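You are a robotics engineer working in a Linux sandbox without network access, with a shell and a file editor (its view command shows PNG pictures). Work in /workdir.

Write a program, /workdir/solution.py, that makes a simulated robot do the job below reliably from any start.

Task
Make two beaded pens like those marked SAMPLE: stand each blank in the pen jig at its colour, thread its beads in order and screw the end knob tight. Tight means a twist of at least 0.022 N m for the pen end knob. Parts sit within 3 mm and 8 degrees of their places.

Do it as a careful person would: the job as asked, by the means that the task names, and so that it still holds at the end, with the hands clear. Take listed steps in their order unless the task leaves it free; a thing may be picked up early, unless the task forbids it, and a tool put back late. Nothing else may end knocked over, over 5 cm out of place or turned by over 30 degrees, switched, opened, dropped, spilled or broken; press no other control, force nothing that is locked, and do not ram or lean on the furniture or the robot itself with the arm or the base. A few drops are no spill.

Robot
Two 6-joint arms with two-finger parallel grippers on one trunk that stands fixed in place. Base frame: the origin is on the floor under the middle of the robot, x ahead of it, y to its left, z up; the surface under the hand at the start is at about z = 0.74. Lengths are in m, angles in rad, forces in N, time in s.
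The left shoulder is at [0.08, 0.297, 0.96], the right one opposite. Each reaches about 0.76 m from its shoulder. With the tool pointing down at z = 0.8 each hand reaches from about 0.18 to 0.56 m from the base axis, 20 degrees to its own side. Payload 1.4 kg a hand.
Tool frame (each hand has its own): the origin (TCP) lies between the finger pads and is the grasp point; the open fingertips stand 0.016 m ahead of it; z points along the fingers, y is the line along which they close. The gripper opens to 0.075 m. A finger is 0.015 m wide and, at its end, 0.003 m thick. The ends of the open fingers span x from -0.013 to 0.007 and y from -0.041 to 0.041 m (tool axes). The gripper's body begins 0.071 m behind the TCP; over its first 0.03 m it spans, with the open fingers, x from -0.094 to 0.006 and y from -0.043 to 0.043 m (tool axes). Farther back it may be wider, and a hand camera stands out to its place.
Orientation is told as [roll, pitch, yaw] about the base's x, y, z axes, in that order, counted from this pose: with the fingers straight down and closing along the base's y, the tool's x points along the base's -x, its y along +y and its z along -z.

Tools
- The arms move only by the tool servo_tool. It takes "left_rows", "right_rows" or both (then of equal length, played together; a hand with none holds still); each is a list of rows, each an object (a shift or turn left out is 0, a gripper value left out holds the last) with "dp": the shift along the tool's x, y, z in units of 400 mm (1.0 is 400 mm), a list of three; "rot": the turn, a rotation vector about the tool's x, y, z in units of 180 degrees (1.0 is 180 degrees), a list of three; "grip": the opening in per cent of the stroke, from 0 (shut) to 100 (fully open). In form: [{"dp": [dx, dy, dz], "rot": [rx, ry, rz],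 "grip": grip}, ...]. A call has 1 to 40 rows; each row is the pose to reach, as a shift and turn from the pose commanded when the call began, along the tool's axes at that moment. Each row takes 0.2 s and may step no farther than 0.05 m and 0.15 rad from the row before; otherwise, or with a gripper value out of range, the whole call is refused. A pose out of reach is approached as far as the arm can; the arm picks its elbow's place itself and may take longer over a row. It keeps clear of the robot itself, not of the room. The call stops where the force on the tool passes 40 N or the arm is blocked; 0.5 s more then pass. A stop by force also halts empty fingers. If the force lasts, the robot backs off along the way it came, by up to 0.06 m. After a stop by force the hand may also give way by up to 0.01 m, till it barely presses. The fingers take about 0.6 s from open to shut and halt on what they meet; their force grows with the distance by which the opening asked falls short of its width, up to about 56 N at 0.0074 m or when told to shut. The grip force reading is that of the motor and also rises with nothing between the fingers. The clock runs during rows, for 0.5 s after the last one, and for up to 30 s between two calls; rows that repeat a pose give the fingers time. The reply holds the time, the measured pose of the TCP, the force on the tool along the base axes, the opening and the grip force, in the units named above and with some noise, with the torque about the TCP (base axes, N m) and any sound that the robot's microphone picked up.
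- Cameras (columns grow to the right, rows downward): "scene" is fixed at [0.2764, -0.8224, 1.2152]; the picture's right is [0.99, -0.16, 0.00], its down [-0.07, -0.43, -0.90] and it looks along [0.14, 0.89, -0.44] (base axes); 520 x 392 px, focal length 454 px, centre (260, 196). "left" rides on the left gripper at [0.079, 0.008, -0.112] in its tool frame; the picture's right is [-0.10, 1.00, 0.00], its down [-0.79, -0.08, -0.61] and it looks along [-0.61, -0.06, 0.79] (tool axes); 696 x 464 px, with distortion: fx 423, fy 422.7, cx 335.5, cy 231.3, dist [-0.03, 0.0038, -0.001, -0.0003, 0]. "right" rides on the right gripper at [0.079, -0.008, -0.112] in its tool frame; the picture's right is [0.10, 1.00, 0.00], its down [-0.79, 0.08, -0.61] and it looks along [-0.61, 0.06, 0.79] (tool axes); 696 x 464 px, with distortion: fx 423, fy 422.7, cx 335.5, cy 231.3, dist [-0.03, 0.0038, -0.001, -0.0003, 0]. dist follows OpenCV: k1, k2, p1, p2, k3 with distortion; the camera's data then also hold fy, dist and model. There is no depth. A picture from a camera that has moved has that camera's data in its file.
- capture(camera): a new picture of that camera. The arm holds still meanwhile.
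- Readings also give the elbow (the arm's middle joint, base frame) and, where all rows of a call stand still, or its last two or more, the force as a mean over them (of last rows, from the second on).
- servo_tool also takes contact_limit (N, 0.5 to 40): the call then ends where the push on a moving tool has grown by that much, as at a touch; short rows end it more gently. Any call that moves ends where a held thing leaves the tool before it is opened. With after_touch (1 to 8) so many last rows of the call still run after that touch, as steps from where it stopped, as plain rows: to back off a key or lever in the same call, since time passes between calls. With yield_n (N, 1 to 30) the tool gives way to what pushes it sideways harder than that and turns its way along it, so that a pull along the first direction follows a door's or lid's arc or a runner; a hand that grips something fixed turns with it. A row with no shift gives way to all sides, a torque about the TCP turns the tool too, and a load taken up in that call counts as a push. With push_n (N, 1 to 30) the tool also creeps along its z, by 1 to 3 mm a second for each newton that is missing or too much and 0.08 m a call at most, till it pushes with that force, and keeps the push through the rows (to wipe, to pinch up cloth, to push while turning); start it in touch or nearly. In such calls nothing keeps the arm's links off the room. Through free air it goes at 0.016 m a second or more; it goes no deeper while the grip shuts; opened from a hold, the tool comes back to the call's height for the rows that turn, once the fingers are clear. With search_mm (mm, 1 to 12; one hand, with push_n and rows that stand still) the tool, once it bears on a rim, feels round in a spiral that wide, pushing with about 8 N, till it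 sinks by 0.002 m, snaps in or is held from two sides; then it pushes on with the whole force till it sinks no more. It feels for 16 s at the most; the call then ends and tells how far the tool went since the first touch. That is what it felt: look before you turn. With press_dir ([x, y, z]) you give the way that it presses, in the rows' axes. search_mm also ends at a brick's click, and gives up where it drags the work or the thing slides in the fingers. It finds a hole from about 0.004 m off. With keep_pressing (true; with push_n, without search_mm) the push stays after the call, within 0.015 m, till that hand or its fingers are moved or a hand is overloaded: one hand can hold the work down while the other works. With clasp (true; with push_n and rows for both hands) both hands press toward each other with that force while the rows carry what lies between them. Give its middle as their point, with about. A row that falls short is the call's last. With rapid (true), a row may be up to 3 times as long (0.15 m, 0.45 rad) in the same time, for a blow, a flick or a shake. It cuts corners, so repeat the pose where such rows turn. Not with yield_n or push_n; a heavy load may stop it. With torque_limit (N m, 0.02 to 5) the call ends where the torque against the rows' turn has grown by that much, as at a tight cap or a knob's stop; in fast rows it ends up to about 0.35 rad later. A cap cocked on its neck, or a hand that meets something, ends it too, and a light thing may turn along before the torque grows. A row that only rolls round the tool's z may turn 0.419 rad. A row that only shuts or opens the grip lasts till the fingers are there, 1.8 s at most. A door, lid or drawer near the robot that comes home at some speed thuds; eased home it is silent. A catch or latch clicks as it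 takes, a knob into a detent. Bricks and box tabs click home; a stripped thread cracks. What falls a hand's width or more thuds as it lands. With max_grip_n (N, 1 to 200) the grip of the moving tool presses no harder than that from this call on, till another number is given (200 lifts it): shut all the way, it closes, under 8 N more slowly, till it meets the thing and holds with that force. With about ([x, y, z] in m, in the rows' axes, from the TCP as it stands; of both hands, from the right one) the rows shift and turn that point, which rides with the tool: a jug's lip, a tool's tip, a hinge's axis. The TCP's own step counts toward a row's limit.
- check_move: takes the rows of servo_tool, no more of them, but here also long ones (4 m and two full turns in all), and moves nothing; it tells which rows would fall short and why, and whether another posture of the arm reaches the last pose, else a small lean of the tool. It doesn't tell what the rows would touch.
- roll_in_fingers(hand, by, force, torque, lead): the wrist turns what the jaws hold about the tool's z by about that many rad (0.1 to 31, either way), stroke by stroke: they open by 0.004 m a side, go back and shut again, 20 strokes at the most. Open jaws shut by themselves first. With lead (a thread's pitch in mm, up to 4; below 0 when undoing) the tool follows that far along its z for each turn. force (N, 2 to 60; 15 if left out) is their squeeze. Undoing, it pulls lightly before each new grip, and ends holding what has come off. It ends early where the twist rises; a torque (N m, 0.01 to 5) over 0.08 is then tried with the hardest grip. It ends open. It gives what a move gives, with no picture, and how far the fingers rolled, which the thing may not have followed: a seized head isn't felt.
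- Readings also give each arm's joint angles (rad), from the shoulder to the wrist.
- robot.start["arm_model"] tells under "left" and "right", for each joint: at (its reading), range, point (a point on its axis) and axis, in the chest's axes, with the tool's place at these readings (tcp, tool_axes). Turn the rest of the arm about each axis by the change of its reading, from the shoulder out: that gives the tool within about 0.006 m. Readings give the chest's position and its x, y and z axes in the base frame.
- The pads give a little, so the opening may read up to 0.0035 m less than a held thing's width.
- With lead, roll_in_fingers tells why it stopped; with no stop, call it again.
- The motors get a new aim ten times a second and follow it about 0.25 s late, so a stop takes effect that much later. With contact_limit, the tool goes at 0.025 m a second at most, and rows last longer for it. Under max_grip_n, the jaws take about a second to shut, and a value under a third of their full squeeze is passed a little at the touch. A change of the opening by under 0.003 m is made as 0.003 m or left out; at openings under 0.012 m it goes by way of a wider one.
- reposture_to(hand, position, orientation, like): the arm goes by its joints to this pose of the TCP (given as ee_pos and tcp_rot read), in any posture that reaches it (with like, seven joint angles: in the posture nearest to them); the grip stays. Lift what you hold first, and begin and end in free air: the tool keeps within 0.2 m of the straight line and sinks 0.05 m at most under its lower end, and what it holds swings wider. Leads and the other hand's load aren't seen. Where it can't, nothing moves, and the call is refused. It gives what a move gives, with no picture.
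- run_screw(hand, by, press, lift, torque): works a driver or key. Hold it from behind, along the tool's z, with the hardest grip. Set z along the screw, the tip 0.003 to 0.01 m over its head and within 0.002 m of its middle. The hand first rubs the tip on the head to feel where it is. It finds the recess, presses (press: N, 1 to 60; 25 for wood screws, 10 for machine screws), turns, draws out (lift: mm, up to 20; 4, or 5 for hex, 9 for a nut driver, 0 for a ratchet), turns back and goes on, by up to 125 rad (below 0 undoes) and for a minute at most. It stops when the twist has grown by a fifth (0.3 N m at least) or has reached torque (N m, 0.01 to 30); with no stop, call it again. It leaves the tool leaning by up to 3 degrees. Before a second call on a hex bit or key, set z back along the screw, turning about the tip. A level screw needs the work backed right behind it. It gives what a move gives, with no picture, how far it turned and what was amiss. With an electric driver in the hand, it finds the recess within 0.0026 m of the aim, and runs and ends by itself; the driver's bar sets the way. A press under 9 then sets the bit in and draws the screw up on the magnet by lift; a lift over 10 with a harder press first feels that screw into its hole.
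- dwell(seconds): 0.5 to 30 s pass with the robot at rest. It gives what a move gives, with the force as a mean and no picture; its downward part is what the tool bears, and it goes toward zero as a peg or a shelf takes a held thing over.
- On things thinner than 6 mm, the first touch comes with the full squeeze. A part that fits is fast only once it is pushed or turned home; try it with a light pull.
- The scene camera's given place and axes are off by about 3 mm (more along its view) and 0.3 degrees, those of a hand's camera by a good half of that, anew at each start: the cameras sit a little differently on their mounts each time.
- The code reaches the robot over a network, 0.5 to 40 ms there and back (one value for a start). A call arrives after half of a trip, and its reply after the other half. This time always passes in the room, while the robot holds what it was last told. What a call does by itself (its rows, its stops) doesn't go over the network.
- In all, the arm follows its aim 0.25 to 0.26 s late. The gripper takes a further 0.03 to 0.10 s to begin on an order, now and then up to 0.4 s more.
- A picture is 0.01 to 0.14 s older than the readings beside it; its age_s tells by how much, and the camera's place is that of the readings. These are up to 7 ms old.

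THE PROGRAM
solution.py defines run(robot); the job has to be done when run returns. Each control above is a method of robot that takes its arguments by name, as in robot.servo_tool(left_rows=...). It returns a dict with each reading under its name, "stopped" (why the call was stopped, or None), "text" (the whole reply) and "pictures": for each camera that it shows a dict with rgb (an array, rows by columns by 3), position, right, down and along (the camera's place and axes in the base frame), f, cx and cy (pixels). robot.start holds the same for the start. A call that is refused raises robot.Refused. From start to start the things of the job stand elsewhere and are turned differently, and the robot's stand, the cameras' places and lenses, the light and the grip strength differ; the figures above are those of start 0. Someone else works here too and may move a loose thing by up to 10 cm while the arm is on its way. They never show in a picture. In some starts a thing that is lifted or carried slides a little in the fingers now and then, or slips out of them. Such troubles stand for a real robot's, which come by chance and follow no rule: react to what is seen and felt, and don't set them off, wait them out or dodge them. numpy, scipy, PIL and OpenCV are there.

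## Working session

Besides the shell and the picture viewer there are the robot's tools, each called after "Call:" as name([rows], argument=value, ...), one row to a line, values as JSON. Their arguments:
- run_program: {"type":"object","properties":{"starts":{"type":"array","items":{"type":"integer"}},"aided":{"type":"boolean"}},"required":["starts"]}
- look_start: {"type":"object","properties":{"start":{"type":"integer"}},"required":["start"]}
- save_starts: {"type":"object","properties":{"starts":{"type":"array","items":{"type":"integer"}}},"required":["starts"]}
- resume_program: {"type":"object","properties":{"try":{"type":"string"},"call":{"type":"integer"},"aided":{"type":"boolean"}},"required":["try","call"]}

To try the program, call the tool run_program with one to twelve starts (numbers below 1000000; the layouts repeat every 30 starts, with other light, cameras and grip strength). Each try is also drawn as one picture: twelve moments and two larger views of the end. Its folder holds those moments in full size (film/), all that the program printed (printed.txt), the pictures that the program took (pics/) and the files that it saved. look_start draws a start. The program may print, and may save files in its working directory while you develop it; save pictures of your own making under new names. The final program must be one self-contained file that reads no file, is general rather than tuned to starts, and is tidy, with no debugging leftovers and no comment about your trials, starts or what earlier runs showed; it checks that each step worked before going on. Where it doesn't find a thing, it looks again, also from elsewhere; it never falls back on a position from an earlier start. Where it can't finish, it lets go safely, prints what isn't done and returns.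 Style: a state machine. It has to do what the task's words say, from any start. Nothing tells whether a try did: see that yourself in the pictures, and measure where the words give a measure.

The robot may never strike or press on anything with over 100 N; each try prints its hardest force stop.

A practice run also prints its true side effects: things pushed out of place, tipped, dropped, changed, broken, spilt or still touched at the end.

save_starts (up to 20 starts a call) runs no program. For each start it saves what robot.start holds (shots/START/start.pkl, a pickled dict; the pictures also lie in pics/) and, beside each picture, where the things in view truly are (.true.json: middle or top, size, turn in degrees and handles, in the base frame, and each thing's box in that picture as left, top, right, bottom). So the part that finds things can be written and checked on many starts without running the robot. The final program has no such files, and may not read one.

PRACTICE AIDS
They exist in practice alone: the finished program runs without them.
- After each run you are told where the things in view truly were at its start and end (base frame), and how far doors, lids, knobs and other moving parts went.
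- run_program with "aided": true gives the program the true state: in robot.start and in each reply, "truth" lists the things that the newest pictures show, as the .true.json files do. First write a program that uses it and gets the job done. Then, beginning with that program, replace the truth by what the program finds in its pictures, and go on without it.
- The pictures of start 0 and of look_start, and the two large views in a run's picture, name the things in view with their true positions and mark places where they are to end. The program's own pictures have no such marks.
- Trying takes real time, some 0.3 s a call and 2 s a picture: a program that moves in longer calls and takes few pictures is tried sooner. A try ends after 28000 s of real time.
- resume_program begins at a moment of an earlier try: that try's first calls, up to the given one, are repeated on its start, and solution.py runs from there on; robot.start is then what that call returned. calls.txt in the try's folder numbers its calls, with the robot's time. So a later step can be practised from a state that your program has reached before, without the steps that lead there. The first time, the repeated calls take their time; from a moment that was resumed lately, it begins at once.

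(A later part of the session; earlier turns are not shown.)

```bash
cd /workdir && cat src/70_plan*; cat dev/go.sh dev/trace_dev.py dev/tplan2.py dev/ed.py dev/lg.sh
```

```text
# ---------------------------------------------------------------- planning

PITCHES = np.arange(20, 101, 5) * DEG       # at which the fingers can bring a part to the jig
BLANK_HOLDS = (0.023, 0.062, 0.09)          # on the barrel, and on the rod if that is out of reach
YAW_STEP = 7 * DEG
BACK_OFF = 0.04


def holding(point, R):
    return Pose(point - R @ GRIP, R)


def ahead(R):
    """The level direction in which a tool with these axes faces."""
    return unit(np.cross(R[:, 1], UP))


def headings(hand, pitch, points, space, gap, theirs):
    """The headings from which a hand can bring its grip to these points and back off from the last, each with its merit."""
    radial = heading(points[0] - hand.base)
    found = {}
    for turn in np.arange(-15, 16) * YAW_STEP:
        R = attitude(radial + turn, pitch)
        joints = [hand.joints_for(holding(point, R), 0.1) for point in points]
        if all(q is not None for q in joints):
            spheres = hand.spheres(joints[-1], gap)
            room = min(space.clearance(np.vstack([spheres, spheres - np.r_[BACK_OFF * ahead(R), 0]])),
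                       separation(spheres, theirs) - 0.006)
            if room > 0.005:
                found[radial + turn] = (25 * min(room, 0.02) + 2 * min(0.4, *map(hand.freedom, joints))
                                        - 2 * hand.strain(joints[-1]) - 0.3 * abs(turn))
    return found


def headings_from(hand, pose, centre, space, theirs):
    """The steps of a clockwise turn of the tool about an upright axis, as far as it is free, to a third of a turn."""
    turns = []
    for turn in -np.arange(1, 18) * YAW_STEP:
        q = hand.joints_for(pose.turned(rot_z(turn), centre), 0.07)
        if q is None or min(space.clearance(hand.spheres(q, 0.03)), separation(hand.spheres(q, 0.03), theirs)) < 0.003:
            break
        turns.append(turn)
    if not turns:
        raise Setback(f'the {hand.name} hand has no room to turn')
    return turns


def longest_stroke(yaws):
    """The first and the last heading of the longest clockwise run, of at most a third of a turn."""
    runs = [(first, last) for i, last in enumerate(yaws) for steps, first in enumerate(yaws[i:i + 18])
            if first - last < (steps + 0.5) * YAW_STEP]
    return max(runs, key=lambda run: run[0] - run[1] - 0.01 * abs(sum(run) / 2 - np.mean(yaws)), default=(0, 0))


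@dataclass
class Grasp:
    hand: Hand
    pose: Pose                  # of the tool, measured from the part's origin along the base axes
    width: float
    end: int                    # the end of the part that goes first
    delivery: np.ndarray        # the tool's axes at the jig; None where the part has to be set down first
    gap: float = FULL_GAP
    slack: float = 0.0          # the room around the open fingers


class Planner:
    """Chooses hands and poses that reach and keep clear of everything."""

    def __init__(self, rig, scene):
        self.rig, self.scene = rig, scene

    def resting(self, hand):
        other = self.rig.other(hand)
        return other.spheres(other.rest, FULL_GAP)

    def delivery(self, hand, pitch, name, kind, hold):
        """The merit of the best way to bring a part to its pen at this pitch, and the tool's axes; None if there is none."""
        low = STANDING + hold if kind.blank else TIP + kind.height / 2 - (0.004 if kind is KNOB else 0.02)
        points = [self.scene.on_axis(name, low + rise) for rise in (0.075 if kind.blank else 0.045, 0)]
        found = headings(hand, pitch, points, Space(self.scene.tall_solids(name)), 0.036, self.resting(hand))
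        if not found:
            return None
        if kind is not KNOB:
            yaw = max(found, key=found.get)
            return found[yaw], attitude(yaw, pitch)
        first, last = longest_stroke(list(found))
        return (min(first - last, 1.6) + 0.3 * found[first], attitude(first, pitch)) if first - last > 0.9 else None

    def facing(self, hand, held, name):
        """The tool's axes for bringing a part, as it is held, to its pen; None if it has to be grasped anew."""
        x, y, z = held.axis
        pitch = math.atan2(-x, -z)
        if abs(y) > 0.25 or not PITCHES[0] - 0.1 < pitch < PITCHES[-1] + 0.1:
            return None
        best = self.delivery(hand, pitch, name, held.kind, held.pose.local(GRIP)[2])

    @staticmethod
    def closing_axes(part):
        """The directions across the bore along which the fingers can close on a part."""
        if part.kind.square:
            axes = [sign * part.pose.R[:, i] for i in (0, 1) for sign in (-1, 1)]
        else:
            flat = unit(np.cross(part.axis, UP + [1e-3, 0, 0]))
            axes = [rot_exp(turn * part.axis) @ flat for turn in np.arange(0, 360, 10) * DEG]
        return [axis for axis in axes if abs(axis[2]) < 0.45]

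    def direct_options(self, part, name):
        """Grasps with which the part can go straight to its pen, each with its merit."""
        deliveries = {}
        for y, end, pitch in itertools.product(self.closing_axes(part), part.kind.bores or (-1,), PITCHES):
            up = -end * part.axis
            R = np.array([np.cross(y, up), y, up]).T @ attitude(0, pitch)
            for hand, hold in itertools.product(self.rig.hands, BLANK_HOLDS if part.kind.blank else (0,)):
                option = self.option(hand, part, R, hold, end)
                if option:
                    key = hand, pitch, name, part.kind, hold
                    if key not in deliveries:
                        deliveries[key] = self.delivery(*key)
                    if deliveries[key]:
                        yield option[0] + deliveries[key][0], dataclasses.replace(option[1], delivery=deliveries[key][1])

    def any_options(self, part):
        """All grasps that may lift the part, each with its merit."""
        axes = self.closing_axes(part)
        if part.kind.points is BALL:
            axes = [rot_z(turn)[:, 1] for turn in np.arange(0, 360, 15) * DEG]
        elif abs(part.axis[2]) < 0.6 and not part.kind.blank:
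            axes += [part.axis, -part.axis]
        for y, pitch, hand in itertools.product(axes, np.arange(-30, 61, 5) * DEG, self.rig.hands):
            forward = unit(np.cross(y, UP))
            option = self.option(hand, part, np.array([forward, y, np.cross(forward, y)]).T @ attitude(0, pitch), 0, -1)
            if option:
                yield option

    def option(self, hand, part, R, hold, end):
        """A grasp and its merit, if it is within reach."""
        pose = holding(hold * part.axis, R)
        q = hand.solve(pose.shifted(part.pose.p)) if R[2, 2] < -0.15 else None
        if q is None or hand.freedom(q) < 0.08:
            return None
        if part.kind.blank and pose.local(BLANK_TIP * part.axis)[2] < -0.05:
            return None
        on_rod = hold > BLANK_COLLAR
        width = 0.003 if on_rod else np.ptp(part.kind.points @ part.pose.R.T @ R[:, 1])
        pitch = math.atan2(R[:, 2] @ ahead(R), -R[2, 2])
        merit = (2 * min(hand.freedom(q), 0.35) - 2 * hand.strain(q) - 2 * abs(R[2, 1]) - 15 * hold
                 - 0.5 * abs(pitch - (1.0 if part.kind.blank and part.upright else 0.45))
                 - 0.15 * abs(wrap(heading(ahead(R)) - heading(part.pose.p - hand.base))))
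        return merit, Grasp(hand, pose, width, end, None)

    def fit_in(self, grasp, part, space, slack, stretch):
        """The grasp, raised or drawn back till the open fingers have slack all round; None if they would lose their hold first."""
        hand, R = grasp.hand, grasp.pose.R
        corners = part.kind.points @ part.pose.R.T
        reach = corners @ R[:, 1]
        most = 2 * MM if part.kind.blank else corners[reach > reach.max() - 0.5 * MM, 2].max() + stretch
        gap = grasp.width + 2 * slack + (0.016 if part.kind.blank else 0.004)
        floor = self.scene.supports(part.pose.p)
        lowest = part.pose.p[2] + corners[:, 2].min()
        origin = part.pose.p + UP * (0 if part.kind.blank else floor[np.argmin(abs(floor - lowest))] - lowest)
        joints = [hand.joints_for(grasp.pose.shifted(origin + rise * UP), 0.06) for rise in (0, lift_of(part))]
        if any(q is None for q in joints):
            return None
        spheres = hand.spheres(joints[0], gap)
        spheres[:, 3] += 4 * MM * (spheres[:, 3] > 0.0095)
        if separation(spheres, self.resting(hand)) < 0.02:
            return None
        spheres = spheres[(space.distances(spheres).min(1) < 0.008) | (spheres[:, 2] - spheres[:, 3] < TABLE + 0.002)]
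        shaken = np.vstack([spheres + np.r_[slack * rot_z(turn) @ ahead(R), 0] for turn in np.arange(4) * 90 * DEG])
        for back in (0, 2 * MM, 4 * MM) if grasp.delivery is None else (0,):
            for rise in np.arange(4 * MM if part.kind.square else MM, most + 1e-6, 0.8 * MM):
                shift = rise * UP - back * ahead(R)
                if ((most - stretch) * UP - shift) @ R[:, 2] > stretch:
                    break
                if not len(shaken) or space.clearance(shaken + np.r_[shift, 0]) > 0.4 * MM:
                    return dataclasses.replace(grasp, pose=grasp.pose.shifted(shift), gap=gap, slack=slack)
        return None

    def in_sight(self, grasp, part):
        eye = (grasp.pose @ grasp.hand.mount).p + 0.02 * UP
        beam = np.c_[part.pose.p + np.linspace(0.2, 0.9, 15)[:, None] * eye, np.full(15, 0.004)]
        return Space(self.scene.tall_solids(part)).clearance(beam, False) > 0

    def grasp(self, part, name, direct_only=False):
        """The best grasp of a part; a roomy one that needs a second grasp is preferred to a very tight direct one."""
        space = self.scene.space(part)
        ranked = {}
        for direct, slack, stretch in ((1, 5, 3), (1, 3, 3), (0, 4, 3), (1, 1.5, 4.5), (0, 1.5, 4.5), (1, 0.3, 6), (0, 0.3, 6)):
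            if not direct and (direct_only or part.kind.blank and part.upright):
                continue
            if direct not in ranked:
                options = self.direct_options(part, name) if direct else self.any_options(part)
                ranked[direct] = [grasp for _, grasp in
                                  sorted(options, key=lambda option: -option[0] - 0.8 * self.in_sight(option[1], part))]
            for grasp in ranked[direct]:
                grasp = self.fit_in(grasp, part, space, slack * MM, stretch * MM)
                if grasp:
                    return grasp
        return None

    def hemmed_in(self, part, name, recipes):
        """Whether the finished pens would leave the fingers too little room for a part, and less than there is now."""
        finished = copy.copy(self.scene)
        finished.pens = {name: recipe[:-1] for name, recipe in recipes.items()}
        later = Planner(self.rig, finished).grasp(part, name)
        if later and later.slack > 2 * MM:
            return False
        now = self.grasp(part, name)
        return bool(now) and (not later or later.slack < now.slack)

    def set_down(self, hand, held, name):
        """A tool pose that rests the held part on a free spot, if possible so that it can go to its pen from there."""
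        space = self.scene.space()
        spots = np.array([(x, y, TABLE + 0.002, 0) for x in np.arange(0.27, 0.46, 0.015) for y in np.arange(-0.2, 0.21, 0.02)])
        worth = np.minimum(space.distances(spots).min(1), 0.06) - 0.15 * norm(spots[:, :2] - [0.35, 0])
        tool = hand.pose
        part = tool @ held.pose
        options = []
        for up in [UP] + [sign * part.R[:, i] for sign in (-1, 1) for i in ((0, 1, 2) if held.kind.square else (2,))]:
            for spot, turn in itertools.product(spots[np.argsort(-worth)[:30:6], :2], np.arange(0, 360, 20) * DEG):
                R = rot_z(turn) @ swing(up, UP) @ part.R
                placed = Part(held.kind, Pose(np.r_[spot, TABLE - (held.kind.points @ R[2]).min()], R))
                pose = placed.pose @ held.pose.inverse()
                joints = [hand.joints_for(pose.shifted(rise * UP), 0.1) for rise in (0.004, 0.06)]
                if all(q is not None for q in joints) and not (held.kind.blank and placed.upright):
                    spheres = hand.spheres(joints[0], 0.04)
                    room = min(space.clearance(spheres, False), separation(spheres, self.resting(hand)) - 0.02)
                    if room > 0.006 and space.clearance(spheres) > 0:
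                        merit = (placed.upright - 2 * held.kind.unsteadiness(R[None])[0] + 20 * min(room, 0.03)
                                 + min(hand.freedom(joints[0]), 0.4))
                        options.append((merit, pose, placed))
        if not options:
            raise Setback(f'no free spot for the {held.kind.name}')
        options.sort(key=lambda option: -option[0])
        good = (option for option in options[:36:3] if self.grasp(option[2], name, direct_only=True))
        return next(good, options[0])[1:]

    def screwing(self, name):
        """The hand that turns the knob, its pitch and stroke, and the pose in which the other holds the barrel."""
        space = Space(self.scene.tall_solids(name))
        knob = [self.scene.on_axis(name, TIP + rise) for rise in (0.035, 0.002)]
        barrel = self.scene.on_axis(name, STANDING + 0.021)
        options = []
        for worker, pitch in itertools.product(self.rig.hands, np.array([65, 75]) * DEG):
            holder = self.rig.other(worker)
            holds = headings(holder, pitch, [barrel], space, 0.034, self.resting(holder))
            for yaw in sorted(holds, key=holds.get)[::-1][:8:2]:
                hold = holding(barrel + 0.003 * ahead(attitude(yaw, pitch)), attitude(yaw, pitch))
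                q = holder.joints_for(hold)
                if q is None:
                    continue
                for slope in np.array([25, 35, 45, 60]) * DEG:
                    first, last = longest_stroke(list(headings(worker, slope, knob, space, 0.03, holder.spheres(q, 0.034))))
                    options.append((first - last + 0.5 * holds[yaw] - 0.4 * abs(slope - 0.6), worker, slope, first, last, hold))
        options = [option for option in options if option[3] - option[4] > 0.5]
        if not options:
            raise Setback(f'no room to screw the {name} pen tight')
        return max(options, key=lambda option: option[0])[1:]


def lift_of(part):
    """How far a part is raised to get it clear of its place."""
    return 0.075 if part.kind.blank else 0.05
#!/bin/bash
# go.sh [checkpoint|-] [until-expression]
cd /workdir; sh dev/build.sh
R=None; [ -n "$1" ] && [ "$1" != "-" ] && R="'$(ls /workdir/runs/$1)'"
cat > solution.py <<EOT
import sys;sys.path.insert(0,'/workdir/dev')
import trace_dev
def run(robot):
    trace_dev.main(robot,resume=$R,until=lambda j:${2:-False})
EOT
python -c "import solution"
"""dev only: logging, recording and checkpoints around pens.py"""
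import sys,pickle,io,os,time,traceback,functools,importlib.util,shutil
sys.path.insert(0,'/workdir/dev')
import pens as P
from pens import *
np.set_printoptions(precision=1,suppress=True,linewidth=220)
SING={'k:'+k.name:k for k in BEADS+[KNOB,HOLDER,BOARD]+list(BLANKS.values())+list(RINGS.values())};SING['ball']=BALL
BYID={id(v):k for k,v in SING.items()}
RGB={}
class Pk(pickle.Pickler):
    def persistent_id(s,o):
        if id(o) in BYID: return BYID[id(o)]
        if id(o) in RGB: return ('rgb',RGB[id(o)][0])
        if isinstance(o,Proxy): return 'robot'
@functools.lru_cache(400)
def rgb_of(path): return np.ascontiguousarray(cv2.imread(path)[...,::-1])
class Un(pickle.Unpickler):
    robot=None
    def persistent_load(s,k):
        if k=='robot': return s.robot
        if isinstance(k,tuple):
            a=rgb_of(k[1]);RGB[id(a)]=(k[1],a);return a
        return SING[k]
def dumps(o): b=io.BytesIO();Pk(b).dump(o);return b.getvalue()
def loads(b,robot=None): u=Un(io.BytesIO(b));u.robot=robot;return u.load()
def events(d):
    f=open(d+'/events.pkl','rb')
    while True:
        try: yield pickle.load(f)
        except EOFError: return
class Proxy:
    def __init__(s,r): s.r=r;s.calls=0;s.start=r.start;s.Refused=r.Refused;s.truth=[];s.time=0
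    def __getattr__(s,n):
        def f(**k):
            s.calls+=1;r=getattr(s.r,n)(**k);s.time=r.get('time',s.time)
            if n=='capture': s.truth=r.get('truth') or []
            if r.get('stopped'): print('   STOP',s.calls,r['stopped'][:110])
            for l in r.get('text','').split('\n'):
                if 'sound' in l or 'heard' in l: print('   SOUND',s.calls,l)
            return r
        return f
def near(views,kind,p):
    key='knob' if kind is KNOB else kind.name.split()[0]+' pen' if 'blank' in kind.name else kind.name
    c=[t for v in views for t in getattr(v,'truth',[]) if key in t['name']]
    if not c: return '-'
    t=min(c[::-1],key=lambda t:norm(np.array(t['centre'])-p));c=np.array(t['centre'])-.033*UP*('blank' in kind.name)
    return f"e{(p-c)*1e3} T{t['tilt']}"
def tilt(R): return angle_between(R[:,2],UP)/DEG
def main(robot,resume=None,until=None,start=None):
    rb=Proxy(robot);os.makedirs('v',exist_ok=True);os.makedirs('ck',exist_ok=True);ev=open('events.pkl','wb');shutil.copy('/workdir/dev/pens.py','pens_used.py')
    out=sys.stdout;sys.stdout=open('log.txt','w',buffering=1)
    look=Rig.look
    def mylook(self,name):
        v=look(self,name);v.truth=rb.truth;v.call=rb.calls;p=os.path.abspath(f'v/{rb.calls}.jpg')
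        cv2.imwrite(p,v.rgb[...,::-1],[cv2.IMWRITE_JPEG_QUALITY,97,cv2.IMWRITE_JPEG_SAMPLING_FACTOR,cv2.IMWRITE_JPEG_SAMPLING_FACTOR_444]);RGB[id(v.rgb)]=(p,v.rgb);return v
    Rig.look=mylook
    mv=open('moves.txt','w');send=Rig.send
    def mysend(s,paths,gaps=None,**o):
        r=send(s,paths,gaps,**o)
        for h in paths: print(rb.calls,h.name[0],len(paths[h]),'t%.1f'%rb.time,'grip',h.pose.apply(GRIP)*1e3,'lag',(h.pose.apply(GRIP)-h.aim.apply(GRIP))*1e3,'dq',np.round((h.read-h.told)/DEG,2).tolist(),'gap%.1f'%(h.gap*1e3),'F',s.reply[h.name+'_contact_force'],o or '',file=mv,flush=True)
        return r
    Rig.send=mysend
    def rec(owner,name,show):
        f=getattr(owner,name)
        def g(*a,**k):
            b=dumps((a,k));r=None
            try: r=f(*a,**k);return r
            finally:
                pickle.dump((rb.calls,job.state.value,name,b,dumps(r)),ev);ev.flush()
                try: t=show(r,*a,**k) if r is not None else 'None'
                except Exception as e: t=repr(e)
                if t: print(f'   {rb.calls} {name}',t)
        setattr(owner,name,g)
    rec(P,'register',lambda r,v,h,o:f'{r}')
    rec(P,'follow_held',lambda r,p,h,vs:f'n{len(vs)} q{r.quality:.2f} seen{r.seen:.2f} loc{p.pose.p*1e3} tilt{tilt(r.pose.R):.1f} {near(vs,p.kind,r.pose.p)}')
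    rec(P,'follow_loose',lambda r,p,vs,s:f'd{(r.p-p.pose.p)*1e3} {near(vs,p.kind,r.p)}')
    rec(P,'find_marks',lambda r,m,p,vs,*a,**k:f'{m[0].name} q{r.quality:.2f} seen{r.seen:.2f} d{(r.pose.p-p)*1e3} at{r.pose.p*1e3}'+(f' foot{(job.foot-r.pose.p)*1e3}' if job.held else ''))
    rec(Scene,'shows_part',lambda r,s,n,i,vs:f'{n} {i} {r}')
    rec(Scene,'read_sample',lambda r,s,n,vs:' '.join(k.name for k in r))
    rec(Scene,'find_loose',None)
    loc=Scene.locate
    rec(Scene,'locate_blank',lambda r,s,g,vs:f'q{r.quality:.2f} {near(vs,r.kind,r.pose.p)}')
    def myloc(s,k,p,vs):
        if len(vs)>5: return loc(s,k,p,vs)
        b=dumps(((s,k,p,vs),{}));r=loc(s,k,p,vs);pickle.dump((rb.calls,job.state.value,'locate',b,dumps(r)),ev)
        print(f'   {rb.calls} locate',k.name,r and f'q{r.quality:.2f} at{r.pose.p*1e3} tilt{tilt(r.pose.R):.0f} {near(vs,k,r.pose.p)}');return r
    Scene.locate=myloc
    gr=Planner.grasp
    def mygr(s,p,n,direct_only=False):
        g=gr(s,p,n,direct_only)
        if not direct_only:
            def yp(R): return f'{heading(ahead(R))/DEG:.0f}/{math.atan2(R[:,2]@ahead(R),-R[2,2])/DEG:.0f}'
            print('   grasp',g and f'{g.hand.name} {yp(g.pose.R)} g{(g.gap-g.width)*1e3:.0f} z{g.pose.apply(GRIP)[2]*1e3:.0f}>'+('RELAY' if g.delivery is None else yp(g.delivery)))
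        return g
    Planner.grasp=mygr
    st=Rig.settle
    def myst(s,h,g,*a,**k):
        c=rb.calls;st(s,h,g,*a,**k);print(f'   {rb.calls} settle n{rb.calls-c} miss{(h.pose.p-g.p)*1e3}')
    Rig.settle=myst
    gp=Rig.grip
    def mygp(s,h,gap,**k):
        gp(s,h,gap,**k)
        if gap==0: print(f'   {rb.calls} grip {h.gap*1e3:.1f} F{s.reply[h.name+"_grip_force"]} z{h.pose.apply(GRIP)[2]*1e3:.1f}')
    Rig.grip=mygp
    if resume:
        job,rb.calls=loads(open(resume,'rb').read(),rb);job.rig.note(robot.start)
    else: job=Job(rb)
    if start: start(job)
    t0=time.time();log=[]
    while job.state is not State.DONE:
        open(f'ck/{rb.calls}_{job.state.value}.pkl','wb').write(dumps((job,rb.calls)))
        if until and until(job): break
        if job.state is not State.CHOOSE: print(f'== {rb.calls} {job.state.value} {job.step} t{rb.time:.0f} real{time.time()-t0:.0f}',flush=True)
        s=job.state;n=sum(job.setbacks.values());c=rb.calls
        try: job.advance()
        except Exception: traceback.print_exc(file=sys.stdout);break
        if sum(job.setbacks.values())>n: log.append(f'{c}:{s.value}{job.step}')
    job.report()
    sys.stdout=out
    print(*[l[:150] for l in open('log.txt').read().split('\n') if l and l[0] not in ' =' and not l.startswith(('The ','Not done'))][:8],sep='\n')
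    print('SUM calls',rb.calls,'t',int(rb.time),'real',int(time.time()-t0),'pens',{k:len(v) for k,v in job.scene.pens.items()},'tight',job.tight,'setbacks',log)
from why import *
import tplan,time
def scenes():
    for n in (0,1,2,5,8,10,11,16,17,18,22,28):
        sc,parts=pickle.load(open(f'/workdir/tmp/scene{n}.pkl','rb'));sc.parts=[Part(tplan.KINDS[k],p,q) for k,p,q in parts];yield n,sc
    for d in sorted(glob.glob('/workdir/runs/0[2-9]*/ck')):
        if d.split('/')[-2]<'028': continue
        f=sorted(glob.glob(d+'/*_choose.pkl'),key=lambda f:int(os.path.basename(f).split('_')[0]))
        if f: yield d.split('/')[-2],job_at(d.split('/')[-2],os.path.basename(f[0])).scene
REC={n:[tplan.KINDS[k] for k in r] for n,r in tplan.REC.items()}
if __name__=='__main__':
  for n,sc in scenes():
    if len(sys.argv)>1 and str(n) not in sys.argv[1:]: continue
    pl=Planner(tplan.R(),sc);t0=time.time();out=[]
    for p in sc.parts:
        name=next((n for n in REC if p.kind in REC[n]),None)
        if p.kind.blank: out.append(tplan.desc(pl.grasp(p,p.kind.name.split()[0])))
        elif name and p.quality>(1 if p.kind is not KNOB else .7) and norm(p.pose.p[:2]-[.5,-.05])<.42:
            if pl.hemmed_in(p,name,REC): out.append(f'HEM {p.kind.name} {p.pose.p*1e3} '+tplan.desc(pl.grasp(p,name)))
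    print(n,'t%.0f'%(time.time()-t0),' | '.join(out),flush=True)
def sub(f,a,b,n=1):
    import glob
    f=glob.glob(f'/workdir/src/{f}*')[0] if f[0].isdigit() else f
    s=open(f).read();assert s.count(a)==n,(f,a,s.count(a));open(f,'w').write(s.replace(a,b))
#!/bin/bash
# lg.sh run from to : log lines between two call numbers
awk -v a=$2 -v b=$3 '{n=($1=="=="||$1=="STOP"||$1=="SOUND")?$2:$1; if(n+0>0)c=n+0; if(c>=a&&c<=b)print}' /workdir/runs/$1/log.txt | grep -v "register True" | cut -c1-${4:-140}
```

```bash
cd /workdir && sh dev/lg.sh 028_start9 600 720 170 | head -70; ls runs/028_start9/ck | tail -12; cat dev/m.py; cat dev/why.py; awk '$1>=630 && $1<=650' runs/028_start9/moves.txt | cut -c1-200
```

```text
   600 follow_loose d[-2.3  2.1  1.1] e[-2.5  1.2  1.1] T0
   604 settle n4 miss[ 1.1 -0.3  0.6]
   605 follow_loose d[-0.2 -0.3  0.2] e[-2.7  0.8  1.3] T0
   606 grip 13.2 F14.5 z758.5
   608 follow_held n1 q1.19 seen0.58 loc[ 3.1  0.1 10. ] tilt1.0 e[-2.   0.8  1.6] T1
== 608 start_knob ('pink', 5) t799 real978
   612 settle n2 miss[-1.2  0.9  0.2]
   614 follow_held n2 q0.91 seen0.46 loc[ 2.7 -0.2  9.9] tilt0.2 e[1.3 0.6 0.4] T1
   614 find_marks rod q1.12 seen1.00 d[-1.4  0.8  0.2] at[ 496.8 -103.5  910.2] foot[ 0.5  0.3 13.4]
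   615 settle n1 miss[-0.4  0.  -0.2]
   617 follow_held n2 q1.16 seen0.44 loc[ 2.8 -0.1 10. ] tilt0.2 e[1.3 0.5 0.1] T1
   617 find_marks rod q1.27 seen0.87 d[-0.1 -0.2  0. ] at[ 496.8 -103.7  910.2] foot[-0.5  0.2  3.2]
   620 follow_held n2 q1.47 seen0.46 loc[ 2.9 -0.2  9.8] tilt0.6 e[1.2 1.1 0.2] T1
   620 find_marks rod q1.28 seen0.42 d[0.6 0.3 0. ] at[ 497.3 -103.5  910.2] foot[-0.   0.4 -1.7]
   623 find_marks pink ball q1.58 seen0.85 d[ 2.5 -2.5 -0.9] at[ 499.5 -105.6  895.2] foot[-1.3  0.2 13.2]
   627 find_marks pink ball q1.55 seen0.86 d[ 0.8 -0.5  4.1] at[ 500.2 -105.6  903.7] foot[-2.   0.7 13.6]
== 630 tighten ('pink', 6) t830 real1053
   633 find_marks pink blank q1.74 seen1.00 d[ 4.2 -6.8  0. ] at[ 502.4 -111.2  795. ]
   637 settle n3 miss[0.8 1.2 0.3]
   638 grip 15.9 F17.7 z816.3
tighten: the fingers did not close on the pink barrel
== 638 recover ('pink', 6) t847 real1068
   647 shows_part pink 5 True
== 647 survey ('pink', 6) t868 real1087
   691 find_loose None
== 691 inspect ('teal', 5) t903 real1152
   696 locate cream ball None
   696 locate white barrel None
   696 locate end knob q0.89 at[514.5 162.  755.3] tilt0 e[ 0.5 -0.  -0.7] T0
== 696 pick ('teal', 5) t931 real1172
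   grasp right 50/40 g14 z1>72/40
   699 follow_loose d[-3.1  0.4  2.1] e[-2.6  0.4  1.4] T0
   700 settle n1 miss[1.5 0.6 5.3]
   701 follow_loose d[-2.5  1.6  1.2] e[-1.9  1.6  0.5] T0
   704 settle n3 miss[ 0.6 -0.5  0.7]
   705 follow_loose d[ 0.3  0.6 -0.5] e[-1.7  2.2  0. ] T0
   706 grip 13.2 F15.8 z757.5
   708 follow_held n1 q1.06 seen0.57 loc[ 2.7  0.  10.3] tilt1.5 e[-1.7  1.9  1.5] T1
== 708 start_knob ('teal', 5) t950 real1189
   711 settle n1 miss[-0.6 -0.   1.8]
   713 follow_held n2 q0.82 seen0.57 loc[ 2.9 -0.2  9.9] tilt0.5 e[ 1.4  2.5 -0.4] T1
   713 find_marks rod q1.25 seen1.00 d[-0.2  2.7 -0.2] at[ 497.4 -172.7  909.8] foot[-0.1 -3.2 15.2]
   719 settle n6 miss[ 0.1 -0.2  1.2]
630_tighten.pkl
638_recover.pkl
647_survey.pkl
691_choose.pkl
691_inspect.pkl
696_pick.pkl
708_start_knob.pkl
735_choose.pkl
735_tighten.pkl
742_recover.pkl
88_recover.pkl
88_survey.pkl
import sys,cv2,numpy as np,glob
# m.py run cols scale calls...   (upright hand pictures of a traced run)
run=glob.glob(f'/workdir/runs/{sys.argv[1]}*')[0];cols,sc=int(sys.argv[2]),float(sys.argv[3]);ims=[]
have=sorted(int(f.split('/')[-1][:-4]) for f in glob.glob(run+'/v/*.jpg'));calls=[]
for a in sys.argv[4:]:
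    lo,hi=(a.split('-')*2)[:2];calls+=[c for c in have if int(lo)<=c<=int(hi)]
for c in calls:
    im=cv2.resize(cv2.imread(f'{run}/v/{c}.jpg')[::-1,::-1],None,fx=sc,fy=sc,interpolation=cv2.INTER_CUBIC if sc>1 else cv2.INTER_AREA)
    cv2.putText(im,str(c),(4,16),0,.55,(0,255,255),1);ims.append(im)
while len(ims)%cols: ims.append(ims[0]*0)
cv2.imwrite('/workdir/tmp/a.png',np.vstack([np.hstack(ims[i:i+cols]) for i in range(0,len(ims),cols)]))
import sys;sys.path.insert(0,'/workdir/dev')
from ov import *
def job_at(run,ck):
    class R: Refused=KeyError
    return loads(open(glob.glob(rundir(run)+'/ck/'+ck+'*')[0],'rb').read(),R())[0]
def report(rig,scene,hand,q,gap,tag):
    other=rig.other(hand);theirs=other.spheres(other.told,other.gap,True);sp=hand.spheres(q,gap,True);space=scene.space()
    d=space.distances(sp);i,j=np.unravel_index(d.argmin(),d.shape);p=hand.pose_at(q)
    print(tag,hand.name,'tcp',p.p*1e3,'yaw%.0f pitch%.0f'%(heading(ahead(p.R))/DEG,math.atan2(p.R[:,2]@ahead(p.R),-p.R[2,2])/DEG),'q',q/DEG,'clear%.1f'%(space.clearance(sp)*1e3),'sphere',i-len(sp),sp[i]*1e3,'solid',space.solids[j]*1e3,'sep%.1f'%(separation(sp,theirs)*1e3))
630 r 7 t830.4 grip [ 498.2 -105.3  949.4] lag [ 0.2 -2.1  0.1] dq [-0.11, -0.58, 1.02, -0.73, 0.08, -0.03] gap28.4 F [-1.7, -2.1, -0.5] 
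631 r 12 t834.2 grip [ 296.3 -328.8  995.4] lag [ 1.4  1.4 -1.1] dq [0.38, 0.12, 0.17, -0.44, 0.24, 0.21] gap28.4 F [3.1, -0.9, 2.9] 
632 l 19 t838.6 grip [468.7 -73.  819.8] lag [1.3 2.8 3.8] dq [-0.04, -0.73, 0.47, 0.02, 0.4, -0.39] gap35.6 F [-1.6, 1.8, 2.0] 
634 l 9 t841.0 grip [ 506.6 -109.6  820.3] lag [2.  3.5 4.3] dq [-0.28, -0.68, 0.62, -0.37, 0.2, -0.45] gap35.6 F [-1.0, 1.5, 0.8] 
635 l 4 t842.4 grip [ 506.7 -109.7  821.2] lag [2.1 3.5 5.3] dq [-0.15, -0.87, 0.57, -0.06, 0.29, -0.45] gap35.6 F [-0.5, 0.5, 1.7] 
636 l 4 t843.7 grip [ 505.4 -111.2  814.2] lag [1.8 4.  2.5] dq [-0.24, -0.71, 0.42, 0.49, 0.06, -0.41] gap35.6 F [-0.4, 0.8, 1.5] 
637 l 4 t845.0 grip [ 505.4 -112.   816.3] lag [1.9 4.1 3.2] dq [-0.3, -0.79, 0.51, 0.37, -0.12, -0.48] gap35.6 F [-1.0, 0.4, 1.4] 
638 l 1 t847.2 grip [ 505.2 -112.5  816.3] lag [1.7 3.6 3.2] dq [-0.09, -0.65, 0.53, -0.02, 0.48, -0.23] gap15.9 F [3.1, -2.1, -0.3] {'max_grip_n': 22}
639 l 1 t848.1 grip [ 505.2 -112.6  816. ] lag [1.7 3.5 2.9] dq [-0.15, -0.6, 0.52, -0.06, 0.47, -0.24] gap34.0 F [0.7, 0.6, 0.3] 
640 l 7 t850.0 grip [465.  -76.4 810.9] lag [ 1.1  3.1 -2.1] dq [-0.01, 0.15, 0.18, -0.07, 0.55, -0.22] gap34.0 F [2.3, -1.5, -4.3] 
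641 l 19 t854.5 grip [288.5 329.3 991.3] lag [-2.9  0.1  1.7] dq [0.01, -0.96, 0.34, 0.23, 0.34, 0.13] gap34.0 F [1.3, -0.6, 0.9] 
642 r 12 t857.7 grip [ 452.5 -115.4  916.6] lag [-2.6 -1.3 -0.5] dq [0.04, -0.29, 0.16, 0.64, -0.13, 0.19] gap75.1 F [-4.3, -1.2, 0.4] 
644 r 17 t861.8 grip [ 492.8 -147.4  917.9] lag [-1.8  1.   0.9] dq [0.02, -0.48, 0.65, -0.16, -0.08, -0.3] gap75.1 F [-3.8, 0.6, -0.2] 
646 r 29 t868.5 grip [476.4 -66.5 917.9] lag [ 0.5 -0.4  0.9] dq [-0.04, -0.38, 0.4, -0.49, -0.23, -0.3] gap75.1 F [0.4, 0.5, 0.9] 
648 r 15 t872.3 grip [ 294.4 -327.6  995.5] lag [-0.4  2.5 -1. ] dq [0.41, -0.34, 0.51, -0.35, 0.04, 0.5] gap75.1 F [1.4, 1.1, 0.6] 
649 l 6 t874.1 grip [267.9 367.7 918.3] lag [-2.   0.   1.7] dq [-0.36, -1.01, 0.66, -0.22, -0.14, -0.06] gap75.1 F [-4.9, -2.4, -1.2] 
650 l 9 t876.4 grip [267.9 367.9 918.6] lag [-1.9  0.2  2. ] dq [-0.33, -0.94, 0.54, -0.09, -0.11, -0.15] gap75.1 F [-2.0, -0.5, -0.1] 
650 r 9 t876.4 grip [409.6 -95.4 962.9] lag [-0.5 -0.8 -1.3] dq [0.06, -0.58, 1.19, -0.92, 0.05, 0.02] gap75.1 F [2.5, 1.0, 1.3] 
```

```bash
cd /workdir && rm -f tmp/a.png && python dev/m.py 028_start9 2 1 633 643-647 738; ls runs/028_start9 runs/028_start9/film
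```

```text
runs/028_start9:
calls.txt
ck
events.pkl
film
film.png
log.txt
moves.txt
pens_used.py
pics
printed.txt
solution.py
v

runs/028_start9/film:
00_0s.png
01_37s.png
02_62s.png
03_102s.png
04_181s.png
05_227s.png
06_322s.png
07_402s.png
08_561s.png
09_775s.png
10_862s.png
11_1008s.png
```

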